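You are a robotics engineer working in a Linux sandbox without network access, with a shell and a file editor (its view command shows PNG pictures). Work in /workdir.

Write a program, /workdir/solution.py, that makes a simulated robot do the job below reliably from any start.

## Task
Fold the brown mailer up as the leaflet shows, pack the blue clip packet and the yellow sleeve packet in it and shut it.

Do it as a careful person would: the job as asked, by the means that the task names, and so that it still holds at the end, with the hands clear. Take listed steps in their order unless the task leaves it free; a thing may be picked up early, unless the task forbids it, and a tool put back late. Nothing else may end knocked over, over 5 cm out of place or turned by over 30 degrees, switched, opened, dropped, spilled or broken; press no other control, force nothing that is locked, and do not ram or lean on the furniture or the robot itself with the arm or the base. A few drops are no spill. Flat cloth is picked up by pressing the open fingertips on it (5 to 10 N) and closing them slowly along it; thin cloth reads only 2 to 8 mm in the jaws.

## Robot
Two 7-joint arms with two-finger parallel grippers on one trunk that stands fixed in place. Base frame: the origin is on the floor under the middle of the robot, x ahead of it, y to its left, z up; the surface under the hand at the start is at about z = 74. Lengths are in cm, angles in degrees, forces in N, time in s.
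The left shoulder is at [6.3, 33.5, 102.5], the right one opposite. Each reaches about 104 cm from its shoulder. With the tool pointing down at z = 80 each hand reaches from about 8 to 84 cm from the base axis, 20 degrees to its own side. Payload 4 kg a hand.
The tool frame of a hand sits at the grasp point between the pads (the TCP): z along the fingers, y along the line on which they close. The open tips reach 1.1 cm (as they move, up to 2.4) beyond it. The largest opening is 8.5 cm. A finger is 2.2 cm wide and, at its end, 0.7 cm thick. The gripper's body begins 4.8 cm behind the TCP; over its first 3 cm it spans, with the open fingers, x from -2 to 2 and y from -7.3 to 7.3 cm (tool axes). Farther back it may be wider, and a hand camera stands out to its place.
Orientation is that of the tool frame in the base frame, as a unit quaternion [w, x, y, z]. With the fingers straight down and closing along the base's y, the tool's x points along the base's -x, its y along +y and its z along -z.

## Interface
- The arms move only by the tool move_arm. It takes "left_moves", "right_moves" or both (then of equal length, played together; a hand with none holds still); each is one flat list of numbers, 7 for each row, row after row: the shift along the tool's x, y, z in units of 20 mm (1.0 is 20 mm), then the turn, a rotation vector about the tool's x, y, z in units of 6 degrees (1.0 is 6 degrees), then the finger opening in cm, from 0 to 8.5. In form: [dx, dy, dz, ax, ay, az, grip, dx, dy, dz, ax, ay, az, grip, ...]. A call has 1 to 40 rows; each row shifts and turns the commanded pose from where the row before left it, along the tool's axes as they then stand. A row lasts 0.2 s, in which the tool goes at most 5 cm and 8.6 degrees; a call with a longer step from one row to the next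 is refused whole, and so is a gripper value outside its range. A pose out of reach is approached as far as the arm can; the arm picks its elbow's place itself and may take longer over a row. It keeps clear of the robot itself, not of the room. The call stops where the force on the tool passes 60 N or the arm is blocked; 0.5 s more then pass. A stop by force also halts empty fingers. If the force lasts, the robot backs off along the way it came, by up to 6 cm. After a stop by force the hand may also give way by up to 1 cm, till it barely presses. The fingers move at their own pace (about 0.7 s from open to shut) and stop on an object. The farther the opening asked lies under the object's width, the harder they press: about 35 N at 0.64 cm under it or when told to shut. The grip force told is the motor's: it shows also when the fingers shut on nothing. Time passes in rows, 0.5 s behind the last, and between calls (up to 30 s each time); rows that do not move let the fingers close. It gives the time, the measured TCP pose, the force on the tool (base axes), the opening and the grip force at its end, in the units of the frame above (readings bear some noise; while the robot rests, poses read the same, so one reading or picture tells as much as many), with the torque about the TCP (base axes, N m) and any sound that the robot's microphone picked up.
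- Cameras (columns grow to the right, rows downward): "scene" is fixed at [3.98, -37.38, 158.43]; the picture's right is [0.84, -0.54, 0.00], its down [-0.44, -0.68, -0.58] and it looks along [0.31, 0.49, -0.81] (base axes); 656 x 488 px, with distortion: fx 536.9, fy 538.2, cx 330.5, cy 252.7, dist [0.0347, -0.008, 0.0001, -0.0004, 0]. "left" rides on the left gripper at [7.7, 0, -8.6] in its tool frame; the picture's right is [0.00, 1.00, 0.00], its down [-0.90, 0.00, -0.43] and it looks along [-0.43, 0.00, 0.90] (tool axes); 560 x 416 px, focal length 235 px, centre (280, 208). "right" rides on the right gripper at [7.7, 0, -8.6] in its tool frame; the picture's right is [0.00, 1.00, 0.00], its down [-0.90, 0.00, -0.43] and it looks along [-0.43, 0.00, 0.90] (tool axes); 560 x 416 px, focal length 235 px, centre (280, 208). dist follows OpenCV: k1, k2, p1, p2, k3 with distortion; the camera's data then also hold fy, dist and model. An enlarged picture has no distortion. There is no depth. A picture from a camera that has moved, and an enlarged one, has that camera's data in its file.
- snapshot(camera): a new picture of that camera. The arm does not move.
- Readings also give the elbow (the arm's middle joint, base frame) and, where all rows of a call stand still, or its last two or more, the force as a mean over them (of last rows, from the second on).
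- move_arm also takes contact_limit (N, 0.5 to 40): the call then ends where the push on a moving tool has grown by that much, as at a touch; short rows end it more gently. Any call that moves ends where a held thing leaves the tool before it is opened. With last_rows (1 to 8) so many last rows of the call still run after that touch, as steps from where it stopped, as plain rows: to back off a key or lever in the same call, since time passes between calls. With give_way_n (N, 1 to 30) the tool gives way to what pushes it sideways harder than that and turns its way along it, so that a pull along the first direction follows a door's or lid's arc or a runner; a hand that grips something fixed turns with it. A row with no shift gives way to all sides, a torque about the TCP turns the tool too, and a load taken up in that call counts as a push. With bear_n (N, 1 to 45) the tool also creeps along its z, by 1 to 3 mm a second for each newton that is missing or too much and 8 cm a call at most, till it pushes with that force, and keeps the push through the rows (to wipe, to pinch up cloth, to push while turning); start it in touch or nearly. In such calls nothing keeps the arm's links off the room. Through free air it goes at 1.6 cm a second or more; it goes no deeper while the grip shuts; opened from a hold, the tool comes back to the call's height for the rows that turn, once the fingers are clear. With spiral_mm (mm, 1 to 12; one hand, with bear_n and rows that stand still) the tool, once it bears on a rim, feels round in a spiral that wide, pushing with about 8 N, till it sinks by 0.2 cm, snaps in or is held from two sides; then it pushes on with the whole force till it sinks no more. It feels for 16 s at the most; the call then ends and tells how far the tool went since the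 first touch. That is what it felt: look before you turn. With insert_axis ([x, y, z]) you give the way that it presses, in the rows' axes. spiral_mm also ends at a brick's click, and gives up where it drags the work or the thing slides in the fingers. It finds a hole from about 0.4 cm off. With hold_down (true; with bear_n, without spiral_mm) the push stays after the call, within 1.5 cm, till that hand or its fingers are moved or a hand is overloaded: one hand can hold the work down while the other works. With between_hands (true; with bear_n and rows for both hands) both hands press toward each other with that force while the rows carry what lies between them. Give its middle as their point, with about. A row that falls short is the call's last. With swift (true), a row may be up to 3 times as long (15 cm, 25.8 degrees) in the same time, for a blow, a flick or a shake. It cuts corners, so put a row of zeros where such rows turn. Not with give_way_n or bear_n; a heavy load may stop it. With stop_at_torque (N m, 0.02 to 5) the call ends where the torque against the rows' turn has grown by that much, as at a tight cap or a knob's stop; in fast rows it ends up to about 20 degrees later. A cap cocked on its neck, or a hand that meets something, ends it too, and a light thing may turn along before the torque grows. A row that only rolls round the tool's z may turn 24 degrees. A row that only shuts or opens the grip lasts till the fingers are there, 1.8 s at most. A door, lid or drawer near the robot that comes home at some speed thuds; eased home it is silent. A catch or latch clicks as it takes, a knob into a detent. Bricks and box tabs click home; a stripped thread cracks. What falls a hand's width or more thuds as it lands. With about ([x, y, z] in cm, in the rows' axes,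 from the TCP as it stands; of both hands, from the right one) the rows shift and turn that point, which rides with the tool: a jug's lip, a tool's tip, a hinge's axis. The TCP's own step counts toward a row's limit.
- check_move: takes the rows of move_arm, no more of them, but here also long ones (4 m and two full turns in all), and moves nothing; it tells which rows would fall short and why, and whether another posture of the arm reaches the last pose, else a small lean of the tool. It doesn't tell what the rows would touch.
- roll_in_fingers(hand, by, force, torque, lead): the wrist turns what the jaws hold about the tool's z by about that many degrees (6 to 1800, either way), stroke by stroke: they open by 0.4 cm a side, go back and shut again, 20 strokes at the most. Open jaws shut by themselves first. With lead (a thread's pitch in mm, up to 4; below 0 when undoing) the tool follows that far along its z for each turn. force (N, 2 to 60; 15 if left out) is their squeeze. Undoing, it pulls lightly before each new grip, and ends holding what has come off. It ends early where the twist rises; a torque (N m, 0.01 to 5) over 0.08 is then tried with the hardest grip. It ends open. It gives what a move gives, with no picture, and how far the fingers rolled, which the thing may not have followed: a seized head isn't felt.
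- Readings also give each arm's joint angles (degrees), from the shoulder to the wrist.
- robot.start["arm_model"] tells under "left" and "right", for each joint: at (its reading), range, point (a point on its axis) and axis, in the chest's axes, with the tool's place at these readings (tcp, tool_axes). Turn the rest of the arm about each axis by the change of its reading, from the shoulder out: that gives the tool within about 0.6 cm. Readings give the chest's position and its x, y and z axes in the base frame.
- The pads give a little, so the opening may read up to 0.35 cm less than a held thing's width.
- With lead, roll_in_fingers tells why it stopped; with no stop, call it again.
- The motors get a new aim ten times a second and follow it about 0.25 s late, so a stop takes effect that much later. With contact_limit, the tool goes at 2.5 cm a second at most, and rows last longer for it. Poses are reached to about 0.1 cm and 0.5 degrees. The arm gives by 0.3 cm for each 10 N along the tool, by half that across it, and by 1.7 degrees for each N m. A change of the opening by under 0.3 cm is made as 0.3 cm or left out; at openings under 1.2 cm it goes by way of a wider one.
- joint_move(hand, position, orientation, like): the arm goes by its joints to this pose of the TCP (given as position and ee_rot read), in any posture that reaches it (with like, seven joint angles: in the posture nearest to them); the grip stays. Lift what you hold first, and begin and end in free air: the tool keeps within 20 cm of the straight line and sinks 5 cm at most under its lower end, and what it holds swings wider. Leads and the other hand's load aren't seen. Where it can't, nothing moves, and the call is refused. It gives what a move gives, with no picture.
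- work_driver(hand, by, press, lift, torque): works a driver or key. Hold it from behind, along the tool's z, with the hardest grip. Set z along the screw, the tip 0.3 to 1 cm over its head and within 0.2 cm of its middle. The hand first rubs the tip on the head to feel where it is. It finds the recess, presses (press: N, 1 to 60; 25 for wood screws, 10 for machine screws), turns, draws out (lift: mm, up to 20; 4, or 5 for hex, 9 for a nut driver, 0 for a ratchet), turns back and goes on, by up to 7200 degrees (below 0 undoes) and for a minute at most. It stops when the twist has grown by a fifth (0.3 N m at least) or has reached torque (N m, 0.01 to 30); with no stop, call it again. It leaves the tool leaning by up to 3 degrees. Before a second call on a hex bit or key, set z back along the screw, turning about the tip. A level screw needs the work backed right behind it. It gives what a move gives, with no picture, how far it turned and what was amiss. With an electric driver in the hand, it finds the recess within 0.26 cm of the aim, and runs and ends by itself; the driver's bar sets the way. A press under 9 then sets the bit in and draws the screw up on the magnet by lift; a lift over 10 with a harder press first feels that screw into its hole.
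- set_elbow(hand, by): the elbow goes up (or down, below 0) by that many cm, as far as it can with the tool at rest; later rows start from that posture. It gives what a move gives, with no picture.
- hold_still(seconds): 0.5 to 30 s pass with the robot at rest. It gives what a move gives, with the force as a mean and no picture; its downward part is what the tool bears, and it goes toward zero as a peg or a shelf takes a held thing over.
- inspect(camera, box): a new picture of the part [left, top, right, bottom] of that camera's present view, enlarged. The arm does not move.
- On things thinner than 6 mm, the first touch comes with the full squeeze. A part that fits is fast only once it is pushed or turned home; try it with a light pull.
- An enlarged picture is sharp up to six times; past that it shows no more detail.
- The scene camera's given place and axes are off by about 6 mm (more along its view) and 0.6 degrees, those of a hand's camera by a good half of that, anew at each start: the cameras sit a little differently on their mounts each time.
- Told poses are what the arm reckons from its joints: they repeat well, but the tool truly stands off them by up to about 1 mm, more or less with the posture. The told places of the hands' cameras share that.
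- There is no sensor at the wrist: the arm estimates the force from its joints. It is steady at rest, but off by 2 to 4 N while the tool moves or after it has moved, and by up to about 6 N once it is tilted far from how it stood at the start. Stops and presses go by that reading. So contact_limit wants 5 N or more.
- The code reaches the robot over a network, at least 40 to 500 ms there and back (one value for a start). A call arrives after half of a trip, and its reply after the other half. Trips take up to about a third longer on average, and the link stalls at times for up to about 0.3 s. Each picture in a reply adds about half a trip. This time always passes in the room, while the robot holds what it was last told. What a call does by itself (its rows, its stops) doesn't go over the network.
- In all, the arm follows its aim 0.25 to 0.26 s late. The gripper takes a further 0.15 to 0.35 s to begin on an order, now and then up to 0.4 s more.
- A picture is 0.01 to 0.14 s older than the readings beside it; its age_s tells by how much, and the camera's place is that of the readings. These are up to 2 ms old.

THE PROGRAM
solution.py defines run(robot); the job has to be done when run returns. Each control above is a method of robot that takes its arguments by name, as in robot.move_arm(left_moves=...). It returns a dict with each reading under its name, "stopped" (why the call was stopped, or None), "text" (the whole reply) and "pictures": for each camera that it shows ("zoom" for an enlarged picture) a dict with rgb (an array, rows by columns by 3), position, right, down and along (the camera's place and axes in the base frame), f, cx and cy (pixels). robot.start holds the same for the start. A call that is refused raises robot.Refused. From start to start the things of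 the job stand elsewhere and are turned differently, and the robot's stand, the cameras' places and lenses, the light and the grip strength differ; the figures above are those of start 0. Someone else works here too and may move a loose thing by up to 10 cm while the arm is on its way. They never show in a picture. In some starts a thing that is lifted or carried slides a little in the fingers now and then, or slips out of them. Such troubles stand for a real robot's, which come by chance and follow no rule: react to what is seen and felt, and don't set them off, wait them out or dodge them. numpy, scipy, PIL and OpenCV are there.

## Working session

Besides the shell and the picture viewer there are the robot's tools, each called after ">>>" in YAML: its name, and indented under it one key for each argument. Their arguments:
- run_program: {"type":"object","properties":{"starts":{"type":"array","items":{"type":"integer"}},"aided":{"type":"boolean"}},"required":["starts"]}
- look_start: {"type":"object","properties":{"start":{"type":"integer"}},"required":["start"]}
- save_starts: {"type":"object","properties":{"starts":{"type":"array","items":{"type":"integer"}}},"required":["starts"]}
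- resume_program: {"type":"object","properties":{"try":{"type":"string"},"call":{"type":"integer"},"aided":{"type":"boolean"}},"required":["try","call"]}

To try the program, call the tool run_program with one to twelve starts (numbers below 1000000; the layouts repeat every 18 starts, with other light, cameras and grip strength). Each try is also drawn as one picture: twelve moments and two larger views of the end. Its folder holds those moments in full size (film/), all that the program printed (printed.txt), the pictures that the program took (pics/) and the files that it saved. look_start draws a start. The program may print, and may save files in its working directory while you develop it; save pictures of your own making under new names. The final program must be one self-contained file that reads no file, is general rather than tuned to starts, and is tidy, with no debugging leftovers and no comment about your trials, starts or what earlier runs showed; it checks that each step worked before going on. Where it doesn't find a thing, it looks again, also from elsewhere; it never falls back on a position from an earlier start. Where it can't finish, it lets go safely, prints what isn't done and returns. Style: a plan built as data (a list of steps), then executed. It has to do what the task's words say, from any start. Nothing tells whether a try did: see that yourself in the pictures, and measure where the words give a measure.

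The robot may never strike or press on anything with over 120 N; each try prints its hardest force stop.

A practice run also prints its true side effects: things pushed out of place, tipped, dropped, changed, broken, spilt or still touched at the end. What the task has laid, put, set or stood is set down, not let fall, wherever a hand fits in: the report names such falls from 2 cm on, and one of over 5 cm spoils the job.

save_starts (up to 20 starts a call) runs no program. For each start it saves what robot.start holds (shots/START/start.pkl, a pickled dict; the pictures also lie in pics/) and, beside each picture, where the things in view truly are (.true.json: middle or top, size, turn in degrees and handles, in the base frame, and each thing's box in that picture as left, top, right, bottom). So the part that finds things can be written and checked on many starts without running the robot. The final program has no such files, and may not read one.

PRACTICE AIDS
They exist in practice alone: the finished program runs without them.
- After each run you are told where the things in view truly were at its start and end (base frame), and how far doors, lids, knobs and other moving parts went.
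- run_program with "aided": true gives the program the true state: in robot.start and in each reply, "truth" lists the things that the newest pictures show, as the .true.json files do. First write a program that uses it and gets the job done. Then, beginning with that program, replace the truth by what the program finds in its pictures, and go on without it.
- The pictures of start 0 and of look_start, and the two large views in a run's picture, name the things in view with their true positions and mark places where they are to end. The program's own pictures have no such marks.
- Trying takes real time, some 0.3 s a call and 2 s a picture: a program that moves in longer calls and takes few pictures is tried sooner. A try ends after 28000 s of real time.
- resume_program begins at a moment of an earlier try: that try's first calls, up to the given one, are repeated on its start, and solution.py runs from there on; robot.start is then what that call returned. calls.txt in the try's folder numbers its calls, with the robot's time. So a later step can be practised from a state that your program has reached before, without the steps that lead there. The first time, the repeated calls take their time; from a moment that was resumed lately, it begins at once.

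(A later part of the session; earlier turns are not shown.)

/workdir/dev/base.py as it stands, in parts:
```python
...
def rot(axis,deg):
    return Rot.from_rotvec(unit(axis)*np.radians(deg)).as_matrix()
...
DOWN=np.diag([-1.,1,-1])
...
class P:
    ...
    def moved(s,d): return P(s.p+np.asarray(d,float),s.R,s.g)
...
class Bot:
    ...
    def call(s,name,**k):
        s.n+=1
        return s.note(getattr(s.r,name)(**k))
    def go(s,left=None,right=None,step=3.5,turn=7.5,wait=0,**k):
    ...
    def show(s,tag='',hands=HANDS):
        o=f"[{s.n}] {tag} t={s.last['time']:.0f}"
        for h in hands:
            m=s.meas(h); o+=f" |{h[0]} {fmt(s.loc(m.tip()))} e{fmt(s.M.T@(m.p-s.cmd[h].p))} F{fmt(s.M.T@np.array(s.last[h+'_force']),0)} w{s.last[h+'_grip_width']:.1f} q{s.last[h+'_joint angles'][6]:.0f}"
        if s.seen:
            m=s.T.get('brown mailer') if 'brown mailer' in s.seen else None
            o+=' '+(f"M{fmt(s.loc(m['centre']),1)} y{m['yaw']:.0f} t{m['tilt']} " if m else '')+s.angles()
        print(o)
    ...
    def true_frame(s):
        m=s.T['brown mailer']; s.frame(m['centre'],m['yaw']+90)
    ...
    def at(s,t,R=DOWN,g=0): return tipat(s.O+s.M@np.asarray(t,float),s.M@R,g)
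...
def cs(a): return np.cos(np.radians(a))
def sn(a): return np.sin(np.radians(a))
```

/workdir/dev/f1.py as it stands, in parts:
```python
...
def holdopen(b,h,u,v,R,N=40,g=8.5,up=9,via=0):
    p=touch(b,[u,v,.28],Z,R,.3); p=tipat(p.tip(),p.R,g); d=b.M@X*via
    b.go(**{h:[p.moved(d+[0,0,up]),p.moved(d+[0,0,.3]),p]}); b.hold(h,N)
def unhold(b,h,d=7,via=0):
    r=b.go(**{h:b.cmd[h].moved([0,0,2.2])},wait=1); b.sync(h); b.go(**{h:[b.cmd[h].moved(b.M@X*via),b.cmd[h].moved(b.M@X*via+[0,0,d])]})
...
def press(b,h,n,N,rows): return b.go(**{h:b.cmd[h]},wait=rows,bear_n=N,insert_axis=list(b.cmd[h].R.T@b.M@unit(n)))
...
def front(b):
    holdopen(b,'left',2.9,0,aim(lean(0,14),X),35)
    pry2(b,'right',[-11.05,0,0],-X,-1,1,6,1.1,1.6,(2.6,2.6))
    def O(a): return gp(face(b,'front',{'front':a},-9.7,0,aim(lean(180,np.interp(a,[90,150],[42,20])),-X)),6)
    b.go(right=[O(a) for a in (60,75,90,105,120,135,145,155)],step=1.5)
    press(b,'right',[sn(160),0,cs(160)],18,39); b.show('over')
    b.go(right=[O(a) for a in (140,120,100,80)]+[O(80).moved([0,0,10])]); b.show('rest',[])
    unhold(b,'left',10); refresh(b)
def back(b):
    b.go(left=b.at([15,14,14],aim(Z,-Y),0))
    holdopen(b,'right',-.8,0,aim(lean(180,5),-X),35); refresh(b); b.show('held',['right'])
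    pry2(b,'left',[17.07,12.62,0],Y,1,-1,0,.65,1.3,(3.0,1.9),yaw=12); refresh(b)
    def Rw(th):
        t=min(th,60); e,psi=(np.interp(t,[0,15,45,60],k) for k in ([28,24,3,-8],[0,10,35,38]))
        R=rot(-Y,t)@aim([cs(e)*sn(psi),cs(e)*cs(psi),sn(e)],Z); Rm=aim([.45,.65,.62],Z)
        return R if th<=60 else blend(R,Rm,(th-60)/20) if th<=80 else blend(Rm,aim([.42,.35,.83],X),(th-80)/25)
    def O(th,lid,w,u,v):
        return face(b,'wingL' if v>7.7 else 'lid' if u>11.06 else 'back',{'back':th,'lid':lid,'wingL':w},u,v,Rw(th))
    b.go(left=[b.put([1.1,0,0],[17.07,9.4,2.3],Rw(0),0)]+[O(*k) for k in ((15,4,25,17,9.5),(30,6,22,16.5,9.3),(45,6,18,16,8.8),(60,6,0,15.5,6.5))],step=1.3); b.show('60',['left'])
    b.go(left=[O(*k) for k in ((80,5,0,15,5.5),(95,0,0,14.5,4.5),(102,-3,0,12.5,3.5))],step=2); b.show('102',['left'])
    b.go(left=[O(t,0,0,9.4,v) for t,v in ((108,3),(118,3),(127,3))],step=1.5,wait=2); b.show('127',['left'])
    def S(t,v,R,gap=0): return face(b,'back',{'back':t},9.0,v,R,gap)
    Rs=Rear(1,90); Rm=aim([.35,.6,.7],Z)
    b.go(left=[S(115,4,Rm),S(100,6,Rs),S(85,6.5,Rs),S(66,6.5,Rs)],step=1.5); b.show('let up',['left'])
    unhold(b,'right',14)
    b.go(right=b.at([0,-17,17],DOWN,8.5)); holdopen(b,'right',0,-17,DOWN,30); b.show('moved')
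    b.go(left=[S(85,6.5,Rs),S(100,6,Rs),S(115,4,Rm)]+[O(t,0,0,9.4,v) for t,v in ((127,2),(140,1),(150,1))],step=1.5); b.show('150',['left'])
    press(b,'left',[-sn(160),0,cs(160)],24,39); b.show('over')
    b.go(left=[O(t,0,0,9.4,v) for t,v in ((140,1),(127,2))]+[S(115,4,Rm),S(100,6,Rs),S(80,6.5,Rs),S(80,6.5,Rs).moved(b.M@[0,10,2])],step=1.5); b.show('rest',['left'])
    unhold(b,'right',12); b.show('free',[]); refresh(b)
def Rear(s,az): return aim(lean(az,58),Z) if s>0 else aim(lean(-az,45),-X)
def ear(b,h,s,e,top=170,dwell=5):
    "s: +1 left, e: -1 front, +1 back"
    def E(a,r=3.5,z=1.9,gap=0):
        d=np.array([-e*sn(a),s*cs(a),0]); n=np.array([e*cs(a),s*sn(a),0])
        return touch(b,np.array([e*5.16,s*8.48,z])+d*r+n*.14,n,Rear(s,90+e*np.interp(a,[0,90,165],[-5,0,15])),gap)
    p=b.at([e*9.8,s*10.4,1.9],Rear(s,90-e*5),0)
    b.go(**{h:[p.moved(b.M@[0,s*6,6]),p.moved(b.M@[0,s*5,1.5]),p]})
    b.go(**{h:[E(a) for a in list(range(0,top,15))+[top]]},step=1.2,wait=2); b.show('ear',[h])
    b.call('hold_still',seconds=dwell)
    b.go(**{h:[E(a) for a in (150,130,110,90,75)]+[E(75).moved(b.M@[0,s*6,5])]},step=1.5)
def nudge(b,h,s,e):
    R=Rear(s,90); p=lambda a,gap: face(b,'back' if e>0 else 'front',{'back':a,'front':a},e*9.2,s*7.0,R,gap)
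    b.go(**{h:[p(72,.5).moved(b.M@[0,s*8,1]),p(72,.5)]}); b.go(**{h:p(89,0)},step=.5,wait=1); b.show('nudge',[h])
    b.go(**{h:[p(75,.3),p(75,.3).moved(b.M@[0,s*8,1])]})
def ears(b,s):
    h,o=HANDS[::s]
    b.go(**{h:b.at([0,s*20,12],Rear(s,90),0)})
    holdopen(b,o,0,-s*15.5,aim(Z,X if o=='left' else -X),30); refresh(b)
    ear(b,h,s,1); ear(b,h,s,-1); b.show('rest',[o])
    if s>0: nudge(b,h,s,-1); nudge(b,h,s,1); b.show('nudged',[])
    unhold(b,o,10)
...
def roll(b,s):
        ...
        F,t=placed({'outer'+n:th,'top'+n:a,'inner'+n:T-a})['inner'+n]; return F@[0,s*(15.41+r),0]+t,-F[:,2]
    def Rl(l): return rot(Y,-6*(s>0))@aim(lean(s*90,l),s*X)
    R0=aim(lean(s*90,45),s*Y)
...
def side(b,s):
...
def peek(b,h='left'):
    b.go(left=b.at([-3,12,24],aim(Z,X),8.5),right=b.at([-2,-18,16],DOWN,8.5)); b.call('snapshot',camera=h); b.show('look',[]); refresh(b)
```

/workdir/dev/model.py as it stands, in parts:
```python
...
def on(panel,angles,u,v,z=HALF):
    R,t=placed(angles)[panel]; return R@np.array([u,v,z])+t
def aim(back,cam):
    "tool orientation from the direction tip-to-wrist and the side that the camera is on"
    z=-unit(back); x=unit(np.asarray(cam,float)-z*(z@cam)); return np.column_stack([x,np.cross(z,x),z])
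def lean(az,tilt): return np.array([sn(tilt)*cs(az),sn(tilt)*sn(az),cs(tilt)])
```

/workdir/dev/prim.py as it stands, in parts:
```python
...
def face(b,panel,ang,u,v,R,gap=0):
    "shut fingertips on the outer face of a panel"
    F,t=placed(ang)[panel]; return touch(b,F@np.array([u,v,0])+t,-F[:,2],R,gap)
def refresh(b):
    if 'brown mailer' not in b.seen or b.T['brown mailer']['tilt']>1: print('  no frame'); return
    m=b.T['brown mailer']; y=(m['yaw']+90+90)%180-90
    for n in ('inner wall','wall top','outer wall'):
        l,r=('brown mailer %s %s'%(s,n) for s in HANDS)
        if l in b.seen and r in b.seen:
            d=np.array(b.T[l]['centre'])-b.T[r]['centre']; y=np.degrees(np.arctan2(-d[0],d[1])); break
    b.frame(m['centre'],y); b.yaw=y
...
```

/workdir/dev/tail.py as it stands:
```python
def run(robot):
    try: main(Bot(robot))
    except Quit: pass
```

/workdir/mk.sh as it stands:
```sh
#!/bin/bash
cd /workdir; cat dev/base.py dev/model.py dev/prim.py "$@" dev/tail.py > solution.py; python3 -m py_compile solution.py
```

>>> resume_program:
  try: "032_start10"
  call: 15
  aided: true

```text
start 10: the program ran to its end; ended at 255 s after 78 calls; force stops 1, the hardest at 76 N; side effects: mailer is still touched; mailer left side is still touched; mailer left inner is still touched; picture: runs/038_start10/film.png
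truly, at the start (base frame, cm): brown mailer middle [39.0, 18.6, 74.1], turned -91.0 degrees; blue clip packet middle [45.9, -17.6, 76.2], turned -109.0 degrees; brown mailer inside top [39.4, 18.6, 74.3], turned -91.0 degrees; yellow sleeve packet middle [37.4, -14.7, 76.2], turned -109.0 degrees; brown mailer left lid wing middle [55.2, 28.3, 74.1], turned to 0.0 degrees (shut 90.0, open 0.0); brown mailer left back ear middle [47.1, 29.3, 74.1], turned to 0.0 degrees (shut 90.0, open 0.0); spares work board middle [40.7, -15.8, 74.7], turned -109.0 degrees; brown mailer left wall top middle [39.2, 33.7, 74.1], turned to -0.0 degrees (shut 90.0, open 0.0); brown mailer left inner wall middle [39.3, 36.9, 74.1], turned to -0.0 degrees (shut 90.0, open 0.0); brown mailer left outer wall middle [39.2, 30.4, 74.1], turned to -0.0 degrees (shut 90.0, open 0.0); brown mailer lid middle [55.1, 18.4, 74.1], turned to -0.0 degrees (shut 90.0, open 0.0); brown mailer back wall middle [47.2, 18.5, 74.1], turned to -0.0 degrees (shut 90.0, open 0.0); brown mailer tuck flap middle [62.7, 18.3, 74.1], turned to -0.0 degrees (shut 90.0, open 0.0); brown mailer left front ear middle [31.2, 29.5, 74.1], turned to -0.0 degrees (shut 90.0, open 0.0); brown mailer right inner wall middle [38.8, 0.4, 74.1], turned to -0.0 degrees (shut 90.0, open 0.0); brown mailer right wall top middle [38.8, 3.6, 74.1], turned to -0.0 degrees (shut 90.0, open 0.0)
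truly, at the end (base frame, cm): brown mailer middle [37.4, 16.4, 74.1], turned -81.0 degrees; blue clip packet middle [45.9, -17.6, 76.2], turned -109.0 degrees; brown mailer inside top [37.8, 16.4, 74.3], turned -81.0 degrees; yellow sleeve packet middle [37.4, -14.7, 76.2], turned -109.0 degrees; brown mailer left wall top middle [36.1, 24.9, 80.1], turned to 79.7 degrees (shut 90.0, open 0.0); brown mailer left inner wall middle [36.6, 21.8, 80.2], turned to 12.7 degrees (shut 90.0, open 0.0); brown mailer right front ear middle [35.9, 7.8, 76.8], turned to 95.7 degrees (shut 90.0, open 0.0); brown mailer left outer wall middle [36.1, 25.2, 77.1], turned to 88.1 degrees (shut 90.0, open 0.0); brown mailer front wall middle [32.5, 15.6, 77.1], turned to 92.7 degrees (shut 90.0, open 0.0); brown mailer left front ear middle [33.5, 24.1, 76.8], turned to 96.9 degrees (shut 90.0, open 0.0); brown mailer left back ear middle [42.0, 25.6, 77.7], turned to 90.0 degrees (shut 90.0, open 0.0); brown mailer right back ear middle [44.6, 8.8, 77.7], turned to 88.4 degrees (shut 90.0, open 0.0); brown mailer back wall middle [44.8, 17.5, 76.0], turned to 38.5 degrees (shut 90.0, open 0.0); brown mailer right outer wall middle [39.2, 4.7, 74.2], turned to 0.4 degrees (shut 90.0, open 0.0); brown mailer right wall top middle [39.7, 1.4, 74.2], turned to 3.9 degrees (shut 90.0, open 0.0); brown mailer right inner wall middle [40.1, -1.7, 74.4], turned to -1.4 degrees (shut 90.0, open 0.0)
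truly, parts that move: brown mailer left lid wing turns from 90 (shut) to 0 (open) degrees: 0 at the start, 0 to 71.8 on the way, 39.2 at the end; brown mailer left back ear turns from 90 (shut) to 0 (open) degrees: 0 at the start, 0 to 142.7 on the way, 90 at the end; brown mailer left wall top turns from 90 (shut) to 0 (open) degrees: -0 at the start, -0.3 to 80.1 on the way, 79.7 at the end; brown mailer left inner wall turns from 90 (shut) to 0 (open) degrees: -0 at the start, -0.1 to 16.6 on the way, 12.7 at the end; brown mailer left outer wall turns from 90 (shut) to 0 (open) degrees: -0 at the start, -0.2 to 90.6 on the way, 88.1 at the end; brown mailer lid turns from 90 (shut) to 0 (open) degrees: -0 at the start, -32.3 to 7.1 on the way, -32.3 at the end; brown mailer back wall turns from 90 (shut) to 0 (open) degrees: -0 at the start, -0 to 110.2 on the way, 38.5 at the end; brown mailer tuck flap turns from 90 (shut) to 0 (open) degrees: -0 at the start, -0 to -0 on the way, 0 at the end
2,1.89) e(0.03,-0.08,-0.01) F(0,-1,2) w0.0 q68 M(0.1,-0.0,0.1) y-82 t0 BW=44 FW=81 LBE=26 LFE=165 RBE=88 RFE=96 RIW=-2 RWT=2
[52] rest t=202 |r (0.33,-15.56,0.18) e(0.05,0.11,-0.04) F(-5,-3,30) w8.6 q111 M(0.1,-0.0,0.1) y-82 t0 FW=81 LBE=26 LFE=97 RBE=88 RFE=96 RIW=-2 RLW=-1 RWT=2
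[54] nudge t=205 |l (-6.13,6.95,4.13) e(-0.04,-0.04,-0.04) F(-2,-2,1) w0.0 q54 M(0.2,0.1,0.2) y-82 t0 FW=93 LBE=26 LFE=97 RBE=88 RFE=96 RIW=-2 RLW=-1 RWT=2
[57] nudge t=211 |l (6.05,6.95,4.09) e(-0.04,-0.05,-0.08) F(0,-2,2) w0.0 q62 M(0.3,-0.0,0.1) y-83 t0 BW=39 LBE=125 LFE=97 LLW=39 RBE=88 RFE=96 RIW=-2 RWT=2
[58] nudged t=213 M(0.3,-0.0,0.1) y-83 t0 LBE=72 LFE=97 LLW=39 RBE=88 RFE=96 RIW=-2 RLW=-1 RWT=2
[62] look t=219 M(0.5,0.0,1.7) y-83 t17 FW=93 LBE=72 LFE=97 RBE=88 RFE=96 RIW=-2 RWT=4
  no frame
[71] under t=240 |l (-0.05,19.63,2.00) e(-0.02,0.01,0.02) F(0,-0,0) w5.0 q-88 |r (-0.23,-3.45,0.36) e(0.19,-0.10,-0.03) F(-6,-10,35) w0.0 q38 M(0.2,-0.2,0.1) y-81 t0 BW=40 FW=93 LBE=72 LFE=97 LIW=8 LOW=13 LWT=9 RBE=88 RFE=96 RIW=-2 ROW=1 RWT=4
[72] 90 t=245 |l (-0.02,7.90,10.52) e(-0.02,0.08,-0.02) F(-1,0,2) w0.0 q-41 M(0.2,-0.1,0.1) y-81 t0 BW=40 FW=93 LBE=90 LFE=97 LIW=6 LOW=91 LWT=8 RBE=88 RFE=96 RIW=-1 ROW=1 RWT=4
[73] T90 t=247 |l (0.06,7.40,5.90) e(-0.05,0.28,0.08) F(-0,7,5) w5.2 q-74 M(0.2,-0.1,0.1) y-81 t0 BW=39 FW=93 LBE=92 LFE=97 LIW=13 LOW=90 LWT=70 RBE=88 RFE=96 RIW=-1 ROW=1 RWT=4
[74] (65, 110, 3.7, 16) t=249 |l (0.06,7.26,5.54) e(-0.01,0.28,0.71) F(-0,12,24) w4.6 q-76 M(0.2,-0.1,0.1) y-81 t0 BW=39 FW=93 LBE=91 LFE=97 LIW=17 LOW=89 LWT=76 RBE=88 RFE=96 RIW=-1 ROW=1 RWT=4
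[75] (80, 118, 2.2, 16) t=251 |l (0.08,7.36,5.77) e(0.03,-0.31,0.66) F(-0,-1,23) w3.2 q-75 M(0.2,-0.1,0.1) y-81 t0 BW=39 FW=93 LBE=91 LFE=97 LIW=16 LOW=88 LWT=76 RBE=88 RFE=96 RIW=-1 ROW=1 RWT=4
[76] (94, 122, 1.0, 16) t=253 |l (0.05,8.25,6.11) e(0.01,0.01,0.56) F(0,2,21) w1.4 q-74 M(0.2,-0.1,0.1) y-81 t0 BW=39 FW=93 LBE=90 LFE=97 LIW=13 LOW=88 LWT=79 RBE=88 RFE=96 RIW=-1 ROW=1 RWT=4
[77] (92, 140, 1.8, 12) t=254 |l (0.09,7.92,5.94) e(0.05,-0.00,1.22) F(-2,7,42) w2.4 q-77 M(0.2,-0.1,0.1) y-81 t0 BW=38 FW=93 LBE=90 LFE=97 LIW=12 LOW=88 LWT=80 RBE=88 RFE=96 RIW=-1 ROW=1 RWT=4
  STOP 78 stopped in row 3 (left hand): the force on the tool passed its limit at 76 N (the readings
[78] stop t=255 |l (0.08,7.99,6.09) e(0.00,0.00,0.00) F(-3,2,12) w2.2 q-78 |r (-0.12,-3.31,0.47) e(0.29,-0.02,0.07) F(-1,-2,4) w0.0 q39 M(0.2,-0.1,0.1) y-81 t0 BW=38 FW=93 LBE=90 LFE=97 LIW=13 LOW=88 LWT=80 RBE=88 RFE=96 RIW=-1 RWT=4
```

```bash
cd /workdir; head -16 runs/038_start10/printed.txt | cut -c1-230
```

```text
[3] held t=47 |r (-0.86,0.05,0.30) e(0.00,0.00,0.00) F(-4,-4,21) w8.6 q98 M(0.0,0.0,0.1) y-91 t0 FW=95 LFE=-42 RFE=-42
[10] 60 t=64 |l (11.18,6.46,8.74) e(0.10,-0.03,-0.06) F(2,-3,1) w0.0 q149 M(0.1,0.0,0.1) y-93 t0 BW=59 FW=94 LFE=-42 LLW=13 lid=7 RFE=-42
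[11] 102 t=69 |l (5.22,3.60,7.63) e(0.32,0.11,0.12) F(5,-1,4) w0.0 q7 M(0.1,0.0,0.1) y-93 t0 BW=99 FW=94 LFE=-42 LLW=13 lid=-2 RFE=-42
[12] 127 t=71 |l (4.45,3.11,4.59) e(1.12,0.11,0.58) F(17,-2,8) w0.0 q-6 M(-0.0,0.1,0.1) y-93 t0 BW=110 FW=94 LFE=-42 LLW=13 lid=-24 RFE=-42
[13] let up t=77 |l (7.92,6.58,3.22) e(0.15,0.08,0.04) F(3,-1,4) w0.0 q90 M(-0.4,0.8,0.1) y-89 t0 BW=88 FW=94 LBE=6 LFE=-42 LLW=18 lid=-7 RFE=-42
[19] moved t=88 |l (7.86,6.50,3.21) e(0.07,0.00,0.03) F(2,-3,1) w0.0 q89 |r (0.02,-16.94,0.24) e(0.00,0.00,0.00) F(-5,-5,26) w8.6 q102 M(-2.6,-0.6,0.5) y-83 t2 BW=59 LBE=1 LLW=15 lid=-7 RFE=-42 ROW=2
[20] 150 t=94 |l (2.24,1.40,2.77) e(0.48,0.40,0.09) F(7,4,-1) w0.0 q-7 M(-2.5,-2.5,4.0) y-83 t16 BW=85 FW=94 LBE=19 LLW=51 lid=-28 RBE=-2 RFE=-42 RIW=-0 ROW=3 RWT=14
[21] over t=103 |l (1.65,1.79,0.50) e(0.00,0.00,0.00) F(10,16,22) w0.0 q-4 |r (0.14,-17.14,0.01) e(0.12,-0.20,-0.23) F(-2,-9,30) w8.7 q102 M(-2.8,-2.2,2.4) y-82 t10 BW=87 FW=94 LBE=19 LLW=72 lid=-30 RBE=-2 RFE=-42 RIW=-1 ROW=3 RWT
[22] rest t=111 |l (6.12,15.43,5.01) e(-0.63,-1.11,-0.68) F(-0,-3,1) w0.0 q94 M(-2.9,-2.0,0.1) y-82 t0 FW=94 LBE=20 LLW=39 LWT=0 RBE=-1 RFE=-42 RIW=-0 RLW=-1 RWT=1
[25] free t=115 M(-2.9,-2.0,0.2) y-82 t0 LBE=20 LLW=39 LWT=0 lid=-30 RBE=-1 RFE=-42 RIW=-1 RLW=-1 RWT=4
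[27] look t=119 M(0.0,0.0,0.2) y-82 t0 FW=94 LBE=20 LFE=-42 LLW=39 RBE=-1 RFE=-42 RIW=-1 RLW=-1 RWT=4
[32] ear t=132 |r (3.32,-5.34,1.88) e(0.00,-0.07,-0.02) F(-1,0,1) w0.0 q140 M(-0.1,0.0,0.1) y-82 t0 BW=46 FW=94 LBE=20 LFE=-42 RBE=151 RFE=-42 RLW=-1 RWT=4
[36] ear t=149 |r (-3.19,-5.38,1.86) e(0.11,-0.11,-0.03) F(1,0,0) w0.0 q144 M(-0.1,0.0,0.2) y-82 t0 BW=45 FW=84 LBE=20 LFE=-42 RBE=88 RFE=163 RIW=-1 RWT=4
[38] rest t=158 |l (-0.87,14.62,0.10) e(-0.00,-0.03,-0.02) F(0,-5,29) w8.7 q-74 M(-0.1,0.0,0.2) y-82 t0 FW=84 LBE=20 LFE=-42 RBE=88 RFE=96 RIW=-1 RWT=4
[46] ear t=177 |l (3.54,5.31,1.88) e(-0.01,0.10,-0.02) F(-0,-4,3) w0.0 q26 M(0.0,0.0,0.2) y-82 t0 BW=44 FW=84 LBE=26 LFE=-42 LLW=39 RBE=88 RFE=96 RIW=-2 RWT=2
[50] ear t=193 |l (-3.51,5.12,1.89) e(0.03,-0.08,-0.01) F(0,-1,2) w0.0 q68 M(0.1,-0.0,0.1) y-82 t0 BW=44 FW=81 LBE=26 LFE=165 RBE=88 RFE=96 RIW=-2 RWT=2
```

View /workdir/runs/038_start10/film.png

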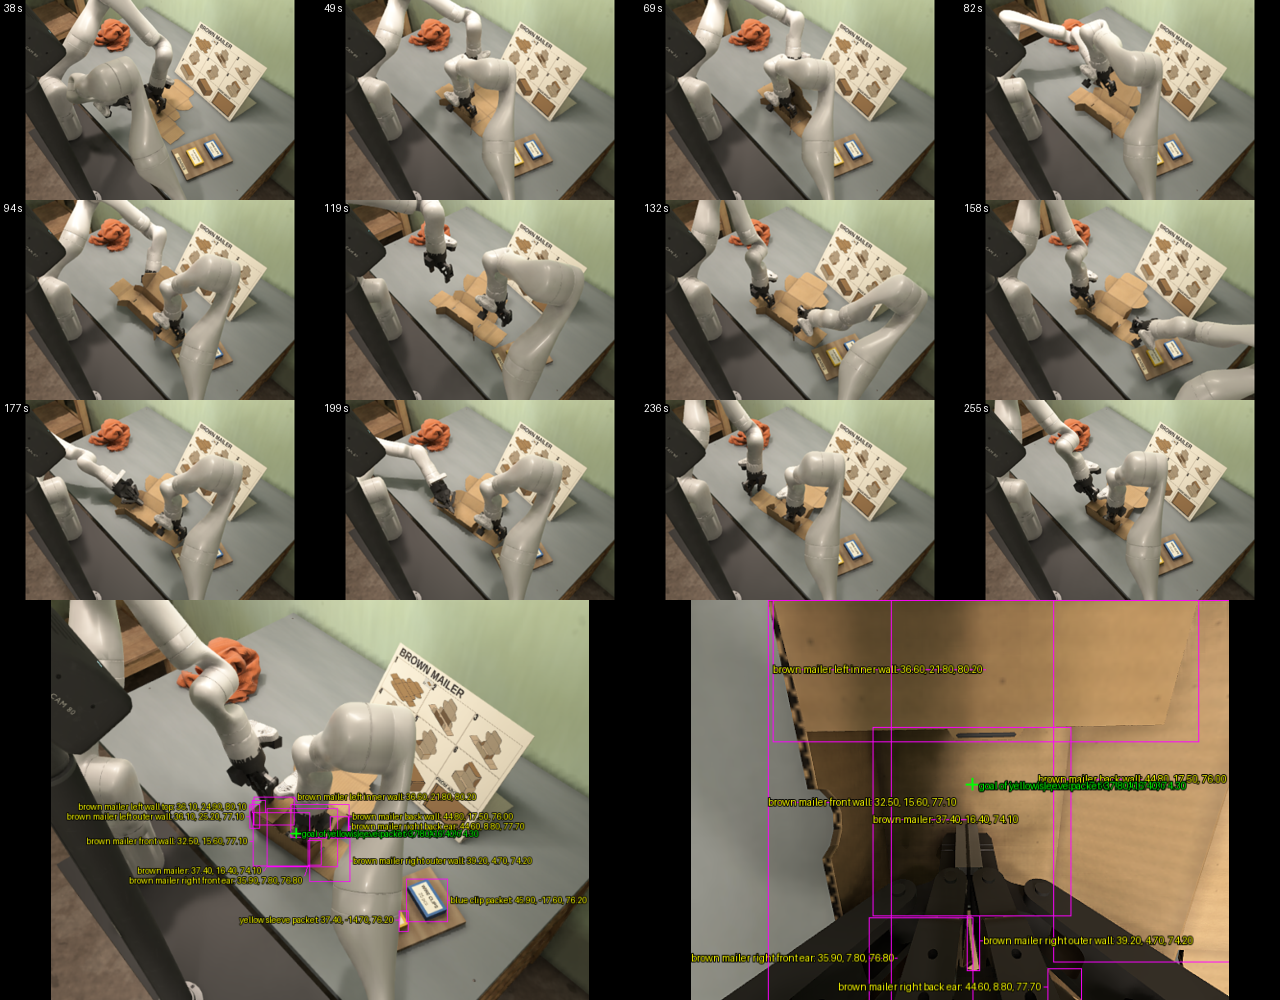

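```bash
cd /workdir; cut -c1-200 runs/031_start10/printed.txt | tail -22; python3 -c "import mujoco" 2>&1 | tail -1
```

```text
[12] over t=34 |l (3.44,-0.18,0.38) e(0.53,-0.13,-0.04) F(1,1,33) w8.6 q-40 |r (-0.90,0.25,1.56) e(0.00,0.00,0.00) F(-10,-5,22) w6.2 q78 M(0.6,-0.1,0.1) y-91 t0 FW=161 LFE=-78 RFE=-78
[14] rest t=37 M(0.6,-0.1,0.1) y-91 t0 FW=95 LFE=-44 RFE=-44
[19] held t=46 |r (-2.26,0.00,0.49) e(0.00,0.00,0.00) F(-3,-6,22) w8.6 q84 M(0.0,0.0,0.1) y-91 t0 FW=84 LFE=-44 RFE=-44
[27] 15 t=62 |l (16.58,9.94,3.20) e(-0.02,0.07,-0.03) F(2,-1,3) w0.0 q113 M(0.0,0.0,0.1) y-93 t0 BW=13 FW=83 LFE=-44 LLW=25 lid=7 RFE=-44
[28] 30 t=63 |l (15.04,9.81,5.87) e(0.03,0.16,0.05) F(3,-1,1) w0.0 q129 M(0.0,0.0,0.1) y-92 t0 BW=27 FW=83 LFE=-44 LLW=27 lid=9 RFE=-44
[29] 45 t=65 |l (13.22,9.31,7.64) e(0.12,0.16,0.04) F(4,-0,0) w0.0 q141 M(0.0,0.0,0.1) y-92 t0 BW=42 FW=83 LFE=-44 LLW=26 lid=9 RFE=-44
[30] 60 t=66 |l (11.07,7.06,8.87) e(0.01,0.04,0.10) F(4,-3,1) w0.0 q148 M(0.1,0.0,0.1) y-93 t0 BW=59 FW=83 LFE=-44 LLW=14 lid=8 RFE=-44
[31] 80 t=67 |l (7.76,5.51,9.79) e(0.08,0.01,0.02) F(4,-4,1) w0.0 q156 M(0.1,0.0,0.1) y-93 t0 BW=79 FW=83 LFE=-44 LLW=14 lid=6 RFE=-44
[32] 95 t=68 |l (5.55,4.54,8.03) e(0.06,0.03,-0.01) F(2,-2,2) w0.0 q158 M(0.1,0.0,0.1) y-93 t0 BW=93 FW=83 LFE=-44 LLW=14 lid=5 RFE=-44
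[34] over t=80 |l (1.68,2.40,2.30) e(0.00,0.00,0.00) F(7,4,28) w0.0 q157 |r (-2.27,0.18,0.43) e(0.18,0.18,-0.06) F(-3,-6,38) w8.7 q83 M(0.0,0.0,0.1) y-93 t0 BW=153 FW=82 LBE=-47 LFE=-44 LLW=14 lid=-66
  NOTE 35 left hand out of reach, approached as far as the arm can: row 13 (row 13: joint 6, 7 at its end (1 is at the shoulder); short by 0.9 cm and 1.0 degrees)
[35] SHORT t=83 |l (9.94,13.22,5.30) e(-1.63,-3.79,-2.12) F(0,-4,-0) w0.0 q175 |r (-2.27,0.19,0.43) e(0.19,0.19,-0.06) F(-3,-6,38) w8.7 q84 M(0.0,0.0,0.1) y-92 t0 BW=85 FW=82 LBE=-24 LFE=-44 LLW=14 li
{'left': [-29.6, 92.8, -84.1, 43.3, 42.8, 117.9, 175.1]}
```

```bash
cd /workdir
python3 - <<'E'
s=open('dev/f1.py').read()
s=s.replace("holdopen(b,'right',-.8,0,aim(lean(180,5),-X),35)","holdopen(b,'right',-2.3,0,aim(lean(180,14),-X),35,via=1.2)")
i=s.index("    b.go(left=[O(*k) for k in ((80,5,0,15,5.5)"); j=s.index('def Rear(')
s=s[:i]+'''    b.go(left=[O(*k) for k in ((80,5,0,15,5.5),(95,0,0,14.5,4.5),(105,-3,0,12.5,3.5))],step=2); b.show('105',['left'])
    b.go(left=[O(t,0,0,9.4,v) for t,v in ((110,3),(120,2),(135,1),(150,1))],step=1.5); b.show('150',['left'])
    press(b,'left',[-sn(160),0,cs(160)],32,39); b.call('hold_still',seconds=10); b.show('over')
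    b.go(left=[O(t,0,0,9.4,1) for t in (140,120)]+[O(110,0,0,9.4,1).moved(b.M@d) for d in ([4,0,5],[8,5,13],[8,17,14])],step=1.5); b.show('rest',['left'])
    unhold(b,'right',12,via=1.2); b.show('free',[]); refresh(b)
'''+s[j:]
s=s.replace("""(60,75,90,105,120,135,145,155)],step=1.5)
    press(b,'right',[sn(160),0,cs(160)],18,39); b.show('over')""","""(60,75,90,105,120,135,145)],step=1.5)
    press(b,'right',[sn(148),0,cs(148)],10,10); b.show('over')""")
i=s.index('def nudge('); j=s.index('def ears(')
s=s[:i]+'''def nudge(b,h):
    R=aim(lean(90,15),X); p=lambda a,gap: face(b,'front',{'front':a},-10,5,aim(lean(150,25),X),gap)
    b.go(**{h:[p(70,.8).moved([0,0,7]),p(70,.8)]}); b.go(**{h:p(93,0)},step=.5,wait=1); b.show('nudge',[h])
    b.go(**{h:[p(75,.3),p(75,.3).moved([0,0,18])]})
    q=lambda w,l: b.at(on('flap',{'back':w,'lid':l},26.25,3)+[1.2,0,-2.2],R,0)
    b.go(**{h:[b.at([5,3,25],R,0),q(65,-40).moved([0,0,11]),q(65,-40)]+[q(*k) for k in ((75,-35),(85,-28),(93,-20))]},step=2.5,wait=1); b.show('nudge',[h])
    b.go(**{h:[q(85,-30),q(85,-30).moved([0,0,7])]})
'''+s[j:]
s=s.replace("nudge(b,h,s,-1); nudge(b,h,s,1);","nudge(b,h);")
s=s.replace("def ear(b,h,s,e,top=170","def ear(b,h,s,e,top=165").replace("r=3.5,z=1.9,gap=0","r=3.5,z=1.7,gap=0")
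s=s.replace("rot(Y,-6*(s>0))@aim(lean(s*90,l),s*X)","rot(Y,-14*(s>0))@aim(lean(s*90,l),s*X)")
open('dev/f1.py','w').write(s)
E
cat > dev/m.py <<'E'
def main(b):
    b.true_frame()
    b.go(left=b.at([2,0,22],aim(Z,X),8.5),right=b.at([-14,-12,16],DOWN,6)); b.call('snapshot',camera='left'); refresh(b)
    front(b); back(b); peek(b); ears(b,-1); ears(b,1); peek(b); side(b,1); peek(b)
E
./mk.sh dev/f1.py dev/m.py
```

```text
(no output)
```

>>> run_program:
  starts: [10]
  aided: true

```text
start 10: the program ran to its end; ended at 179 s after 60 calls; force stops 0; side effects: mailer right side is still touched; mailer right inner is still touched; mailer right back ear is still touched; picture: runs/039_start10/film.png
truly, at the start (base frame, cm): brown mailer middle [39.0, 18.6, 74.1], turned -91.0 degrees; blue clip packet middle [45.9, -17.6, 76.2], turned -109.0 degrees; brown mailer inside top [39.4, 18.6, 74.3], turned -91.0 degrees; yellow sleeve packet middle [37.4, -14.7, 76.2], turned -109.0 degrees; brown mailer left lid wing middle [55.2, 28.3, 74.1], turned to 0.0 degrees (shut 90.0, open 0.0); brown mailer left back ear middle [47.1, 29.3, 74.1], turned to 0.0 degrees (shut 90.0, open 0.0); spares work board middle [40.7, -15.8, 74.7], turned -109.0 degrees; brown mailer left wall top middle [39.2, 33.7, 74.1], turned to -0.0 degrees (shut 90.0, open 0.0); brown mailer left inner wall middle [39.3, 36.9, 74.1], turned to -0.0 degrees (shut 90.0, open 0.0); brown mailer left outer wall middle [39.2, 30.4, 74.1], turned to -0.0 degrees (shut 90.0, open 0.0); brown mailer lid middle [55.1, 18.4, 74.1], turned to -0.0 degrees (shut 90.0, open 0.0); brown mailer back wall middle [47.2, 18.5, 74.1], turned to -0.0 degrees (shut 90.0, open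 0.0); brown mailer tuck flap middle [62.7, 18.3, 74.1], turned to -0.0 degrees (shut 90.0, open 0.0); brown mailer left front ear middle [31.2, 29.5, 74.1], turned to -0.0 degrees (shut 90.0, open 0.0); brown mailer right inner wall middle [38.8, 0.4, 74.1], turned to -0.0 degrees (shut 90.0, open 0.0); brown mailer right wall top middle [38.8, 3.6, 74.1], turned to -0.0 degrees (shut 90.0, open 0.0)
truly, at the end (base frame, cm): brown mailer middle [39.6, 18.2, 74.1], turned -93.0 degrees; blue clip packet middle [45.9, -17.6, 76.2], turned -109.0 degrees; brown mailer inside top [40.0, 18.2, 74.3], turned -93.0 degrees; yellow sleeve packet middle [37.4, -14.7, 76.2], turned -109.0 degrees; brown mailer right wall top middle [38.7, 3.2, 74.1], turned to -0.2 degrees (shut 90.0, open 0.0); brown mailer right inner wall middle [38.5, 0.0, 74.1], turned to 0.1 degrees (shut 90.0, open 0.0); brown mailer right outer wall middle [38.9, 6.5, 74.1], turned to -0.0 degrees (shut 90.0, open 0.0); brown mailer right back ear middle [41.9, 9.8, 76.9], turned to 96.4 degrees (shut 90.0, open 0.0); brown mailer right front ear middle [35.1, 10.0, 77.6], turned to 90.7 degrees (shut 90.0, open 0.0); brown mailer left front ear middle [36.1, 27.0, 77.6], turned to 88.5 degrees (shut 90.0, open 0.0); brown mailer left outer wall middle [40.3, 30.0, 74.2], turned to 0.0 degrees (shut 90.0, open 0.0); brown mailer left back ear middle [42.9, 26.3, 76.9], turned to 95.3 degrees (shut 90.0, open 0.0); brown mailer right lid wing middle [47.2, 7.9, 83.9], turned to 0.9 degrees (shut 90.0, open 0.0); brown mailer left wall top middle [40.5, 33.3, 74.2], turned to 0.1 degrees (shut 90.0, open 0.0); brown mailer front wall middle [33.4, 18.6, 76.9], turned to 69.9 degrees (shut 90.0, open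 0.0); brown mailer left inner wall middle [40.7, 36.5, 74.2], turned to -0.1 degrees (shut 90.0, open 0.0)
truly, parts that move: brown mailer left lid wing turns from 90 (shut) to 0 (open) degrees: 0 at the start, 0 to 33.4 on the way, 13.9 at the end; brown mailer left back ear turns from 90 (shut) to 0 (open) degrees: 0 at the start, -72.7 to 163 on the way, 95.3 at the end; brown mailer left wall top turns from 90 (shut) to 0 (open) degrees: -0 at the start, -0 to 0.1 on the way, 0.1 at the end; brown mailer left inner wall turns from 90 (shut) to 0 (open) degrees: -0 at the start, -0.1 to -0 on the way, -0.1 at the end; brown mailer left outer wall turns from 90 (shut) to 0 (open) degrees: -0 at the start, -0 to 2.6 on the way, 0 at the end; brown mailer lid turns from 90 (shut) to 0 (open) degrees: -0 at the start, -77.7 to 6.9 on the way, -37.3 at the end; brown mailer back wall turns from 90 (shut) to 0 (open) degrees: -0 at the start, -0 to 159.3 on the way, 91.5 at the end; brown mailer tuck flap turns from 90 (shut) to 0 (open) degrees: -0 at the start, -0 to 2.9 on the way, 1.2 at the end
0 t0 FW=143 LFE=-17 RFE=-17
[13] rest t=30 M(0.5,-0.1,0.1) y-90 t0 FW=79 LFE=-3 RFE=-3
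[18] held t=40 |r (-1.60,-0.14,0.50) e(0.00,0.00,0.00) F(-2,-7,30) w8.6 q85 M(0.0,0.0,0.1) y-91 t0 FW=79 LFE=-3 RFE=-3
[25] 60 t=57 |l (11.13,6.48,8.81) e(0.06,-0.03,0.03) F(3,-6,1) w0.0 q148 M(0.1,0.0,0.1) y-94 t0 BW=60 FW=79 LFE=-3 LLW=14 lid=7 RFE=-3
[26] 105 t=62 |l (4.48,3.53,7.57) e(0.10,0.03,0.09) F(2,-1,2) w0.0 q-5 M(0.1,0.0,0.1) y-94 t0 BW=103 FW=79 LFE=-3 LLW=14 lid=4 RFE=-3
[27] 150 t=64 |l (2.59,1.40,3.20) e(0.83,0.39,0.52) F(12,4,9) w0.0 q-7 M(0.1,0.0,0.1) y-94 t0 BW=138 FW=79 LBE=-5 LFE=-3 LLW=14 lid=-51 RBE=-5 RFE=-3
[29] over t=84 |l (1.58,1.37,1.68) e(-0.01,-0.01,-0.02) F(9,5,30) w0.0 q-6 |r (-1.69,0.09,0.43) e(0.08,0.11,-0.07) F(-3,-6,34) w8.7 q84 M(0.0,0.0,0.1) y-94 t0 BW=159 FW=79 LBE=-73 LFE=-3 LLW=14 lid=-78 RBE=-73 RFE=-3 TF=3
[30] rest t=90 |l (12.02,17.61,17.22) e(-0.65,-0.40,-1.25) F(1,-3,-0) w0.0 q5 M(0.0,0.0,0.1) y-94 t0 BW=92 FW=79 LBE=-41 LFE=-3 LLW=14 lid=-37 RBE=-41 RFE=-3
[33] free t=94 M(-0.1,-0.0,0.1) y-93 t0 BW=91 FW=79 LBE=-41 LFE=-3 LLW=14 lid=-37 RBE=-41 RFE=-3 TF=1
[35] look t=96 M(0.0,0.0,0.1) y-93 t0 FW=79 LBE=-41 LFE=-3 LLW=14 lid=-37 RBE=-41 RFE=-3 TF=1
[40] ear t=109 |r (3.04,-5.37,1.80) e(0.03,0.07,0.10) F(-2,1,1) w0.0 q142 M(0.0,0.0,0.2) y-93 t0 BW=81 FW=79 LBE=-41 LFE=-3 RBE=159 RFE=-3 RLW=1 RWT=1
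[44] ear t=126 |r (-3.03,-5.48,1.78) e(-0.01,-0.04,0.08) F(1,-1,1) w0.0 q147 M(0.0,0.0,0.2) y-93 t0 BW=81 FW=72 LBE=-41 LFE=-3 RBE=93 RFE=155 RIW=0 RWT=1
[46] rest t=135 |l (-0.66,15.25,0.16) e(0.03,-0.04,-0.01) F(-5,-2,30) w8.6 q-30 M(0.0,0.0,0.2) y-93 t0 LBE=-41 LFE=-3 LLW=14 RBE=93 RFE=91 RIW=0 RLW=1 RWT=1
[53] ear t=152 |l (3.27,5.40,1.67) e(0.02,0.02,-0.02) F(-0,-3,1) w0.0 q78 M(0.0,-0.2,0.2) y-93 t0 BW=91 LBE=163 LFE=-3 LLW=14 RBE=96 RFE=91
[57] ear t=168 |l (-3.14,5.41,1.77) e(0.11,0.05,0.07) F(2,-2,2) w0.0 q92 M(0.2,-0.2,0.1) y-93 t0 BW=92 FW=70 LBE=95 LFE=151 RBE=96 RFE=91
[59] rest t=177 |r (0.23,-15.46,0.16) e(0.15,0.09,-0.08) F(-3,-6,29) w8.7 q114 M(0.2,-0.2,0.1) y-93 t0 LBE=95 LFE=88 LLW=14 RBE=96 RFE=91 RLW=1
  NOTE 60 left hand out of reach, approached as far as the arm can: row 8 (row 8: joint 4 at its end (1 is at the shoulder); short by 0.9 cm and 5.0 degrees)
[60] SHORT t=179 |l (-5.72,9.93,9.16) e(3.06,5.77,4.79) F(1,-3,2) w0.0 q46 |r (0.22,-15.45,0.16) e(0.13,0.10,-0.08) F(-3,-6,30) w8.7 q114 M(0.2,-0.2,0.1) y-93 t0 FW=70 LBE=95 LFE=88 RBE=96 RFE=91 RLW=1
{'left': [-84.8, 51.3, -66.0, 145.0, 21.8, 9.1, 46.5]}
```

```bash
cd /workdir
python3 - <<'E'
s=open('dev/f1.py').read()
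i=s.index("    b.go(right=[O(a) for a in (60,75"); j=s.index("    unhold(b,'left',10)")
s=s[:i]+'''    b.go(right=[O(a) for a in (60,75,90,105,120,135,145)],step=1.5)
    deep=O(160).moved(b.M@[sn(160),0,cs(160)]*1.1)
    b.go(right=[O(155)]+[deep]*10+[O(a) for a in (150,140,120,100,80)]+[O(80).moved([0,0,10])],step=1.5); b.show('rest',[])
'''+s[j:]
s=s.replace("; b.call('hold_still',seconds=10); b.show('over')","; b.show('over')")
s=s.replace("""p=lambda a,gap: face(b,'front',{'front':a},-10,5,aim(lean(150,25),X),gap)
    b.go(**{h:[p(70,.8).moved([0,0,7]),p(70,.8)]}); b.go(**{h:p(93,0)},step=.5,wait=1); b.show('nudge',[h])
    b.go(**{h:[p(75,.3),p(75,.3).moved([0,0,18])]})
""","""p=lambda a,gap: face(b,'front',{'front':a},-9.2,7,Rear(1,90),gap)
    b.go(**{h:[p(70,.8).moved(b.M@[0,8,1]),p(70,.8)]}); b.go(**{h:p(90,0)},step=.5,wait=1); b.show('nudge',[h])
    b.go(**{h:[p(75,.5),p(75,.5).moved(b.M@[0,6,8]),b.at([0,10,24],R,0)]})
""")
s=s.replace("b.show('ear',[h])","pass").replace("; b.show('60',['left'])","").replace("; b.show('105',['left'])","").replace("; b.show('150',['left'])","")
open('dev/f1.py','w').write(s)
E
./mk.sh dev/f1.py dev/m.py
```

```text
(no output)
```

>>> resume_program:
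  try: "039_start10"
  call: 1
  aided: true

```text
start 10: the program ran to its end; ended at 18 s after 7 calls; force stops 1, the hardest at 60 N; side effects: mailer is still touched; picture: runs/040_start10/film.png
truly, at the start (base frame, cm): brown mailer middle [39.0, 18.6, 74.1], turned -91.0 degrees; blue clip packet middle [45.9, -17.6, 76.2], turned -109.0 degrees; brown mailer inside top [39.4, 18.6, 74.3], turned -91.0 degrees; yellow sleeve packet middle [37.4, -14.7, 76.2], turned -109.0 degrees; brown mailer left lid wing middle [55.2, 28.3, 74.1], turned to 0.0 degrees (shut 90.0, open 0.0); brown mailer left back ear middle [47.1, 29.3, 74.1], turned to 0.0 degrees (shut 90.0, open 0.0); spares work board middle [40.7, -15.8, 74.7], turned -109.0 degrees; brown mailer left wall top middle [39.2, 33.7, 74.1], turned to -0.0 degrees (shut 90.0, open 0.0); brown mailer left inner wall middle [39.3, 36.9, 74.1], turned to -0.0 degrees (shut 90.0, open 0.0); brown mailer left outer wall middle [39.2, 30.4, 74.1], turned to -0.0 degrees (shut 90.0, open 0.0); brown mailer lid middle [55.1, 18.4, 74.1], turned to -0.0 degrees (shut 90.0, open 0.0); brown mailer back wall middle [47.2, 18.5, 74.1], turned to -0.0 degrees (shut 90.0, open 0.0); brown mailer tuck flap middle [62.7, 18.3, 74.1], turned to -0.0 degrees (shut 90.0, open 0.0); brown mailer left front ear middle [31.2, 29.5, 74.1], turned to -0.0 degrees (shut 90.0, open 0.0); brown mailer right inner wall middle [38.8, 0.4, 74.1], turned to -0.0 degrees (shut 90.0, open 0.0); brown mailer right wall top middle [38.8, 3.6, 74.1], turned to -0.0 degrees (shut 90.0, open 0.0)
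truly, at the end (base frame, cm): brown mailer middle [39.8, 18.6, 74.1], turned -92.0 degrees; blue clip packet middle [45.9, -17.6, 76.2], turned -109.0 degrees; brown mailer inside top [40.2, 18.6, 74.3], turned -92.0 degrees; yellow sleeve packet middle [37.4, -14.7, 76.2], turned -109.0 degrees; brown mailer front wall middle [31.7, 18.8, 74.2], turned to 0.9 degrees (shut 90.0, open 0.0); brown mailer back wall middle [47.9, 18.3, 74.2], turned to 0.0 degrees (shut 90.0, open 0.0); brown mailer right back ear middle [47.4, 7.6, 74.2], turned to 0.5 degrees (shut 90.0, open 0.0); brown mailer right front ear middle [31.5, 8.1, 74.2], turned to 0.0 degrees (shut 90.0, open 0.0); brown mailer left front ear middle [32.2, 29.6, 74.2], turned to 0.0 degrees (shut 90.0, open 0.0); brown mailer right outer wall middle [39.4, 6.8, 74.2], turned to 0.3 degrees (shut 90.0, open 0.0); brown mailer left back ear middle [48.1, 29.1, 74.2], turned to 0.4 degrees (shut 90.0, open 0.0); brown mailer left outer wall middle [40.1, 30.4, 74.2], turned to 0.7 degrees (shut 90.0, open 0.0); brown mailer lid middle [55.8, 18.1, 74.2], turned to 0.0 degrees (shut 90.0, open 0.0); brown mailer right wall top middle [39.3, 3.5, 74.2], turned to -0.1 degrees (shut 90.0, open 0.0); brown mailer left wall top middle [40.2, 33.6, 74.2], turned to -0.1 degrees (shut 90.0, open 0.0); brown mailer right lid wing middle [55.5, 8.2, 74.2], turned to 0.1 degrees (shut 90.0, open 0.0)
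truly, parts that move: brown mailer left lid wing turns from 90 (shut) to 0 (open) degrees: 0 at the start, 0 to 0 on the way, 0 at the end; brown mailer left back ear turns from 90 (shut) to 0 (open) degrees: 0 at the start, 0 to 0.4 on the way, 0.4 at the end; brown mailer left wall top turns from 90 (shut) to 0 (open) degrees: -0 at the start, -0.1 to -0 on the way, -0.1 at the end; brown mailer left inner wall turns from 90 (shut) to 0 (open) degrees: -0 at the start, -0 to -0 on the way, -0 at the end; brown mailer left outer wall turns from 90 (shut) to 0 (open) degrees: -0 at the start, -0 to 0.7 on the way, 0.7 at the end; brown mailer lid turns from 90 (shut) to 0 (open) degrees: -0 at the start, -0 to -0 on the way, 0 at the end; brown mailer back wall turns from 90 (shut) to 0 (open) degrees: -0 at the start, -0 to -0 on the way, 0 at the end; brown mailer tuck flap turns from 90 (shut) to 0 (open) degrees: -0 at the start, -0 to -0 on the way, -0 at the end
  STOP 7 stopped in row 8 (left hand): the force on the tool passed its limit at 60 N (the readings
[7] stop t=18 |l (3.32,-0.28,0.49) e(0.40,-0.18,0.07) F(1,-2,3) w8.5 q-39 |r (-11.94,0.33,0.36) e(0.00,0.00,0.00) F(2,-0,2) w5.9 q78 M(0.8,0.0,0.1) y-92 t0 FW=1 LOW=1 RBE=0
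```

```bash
cd /workdir; sed -i "s/holdopen(b,'left',2.9,0,aim(lean(0,14),X),35)/holdopen(b,'left',2.9,0,aim(lean(0,6),X),33)/; s/-X,-1,1,6,1.1,1.6,(2.6,2.6))/-X,-1,1,6,1.1,1.3,(2.6,2.6))/; s/np.interp(a,\[90,150\],\[42,20\])/np.interp(a,[90,150],[42,28])/" dev/f1.py; ./mk.sh dev/f1.py dev/m.py
```

```text
(no output)
```

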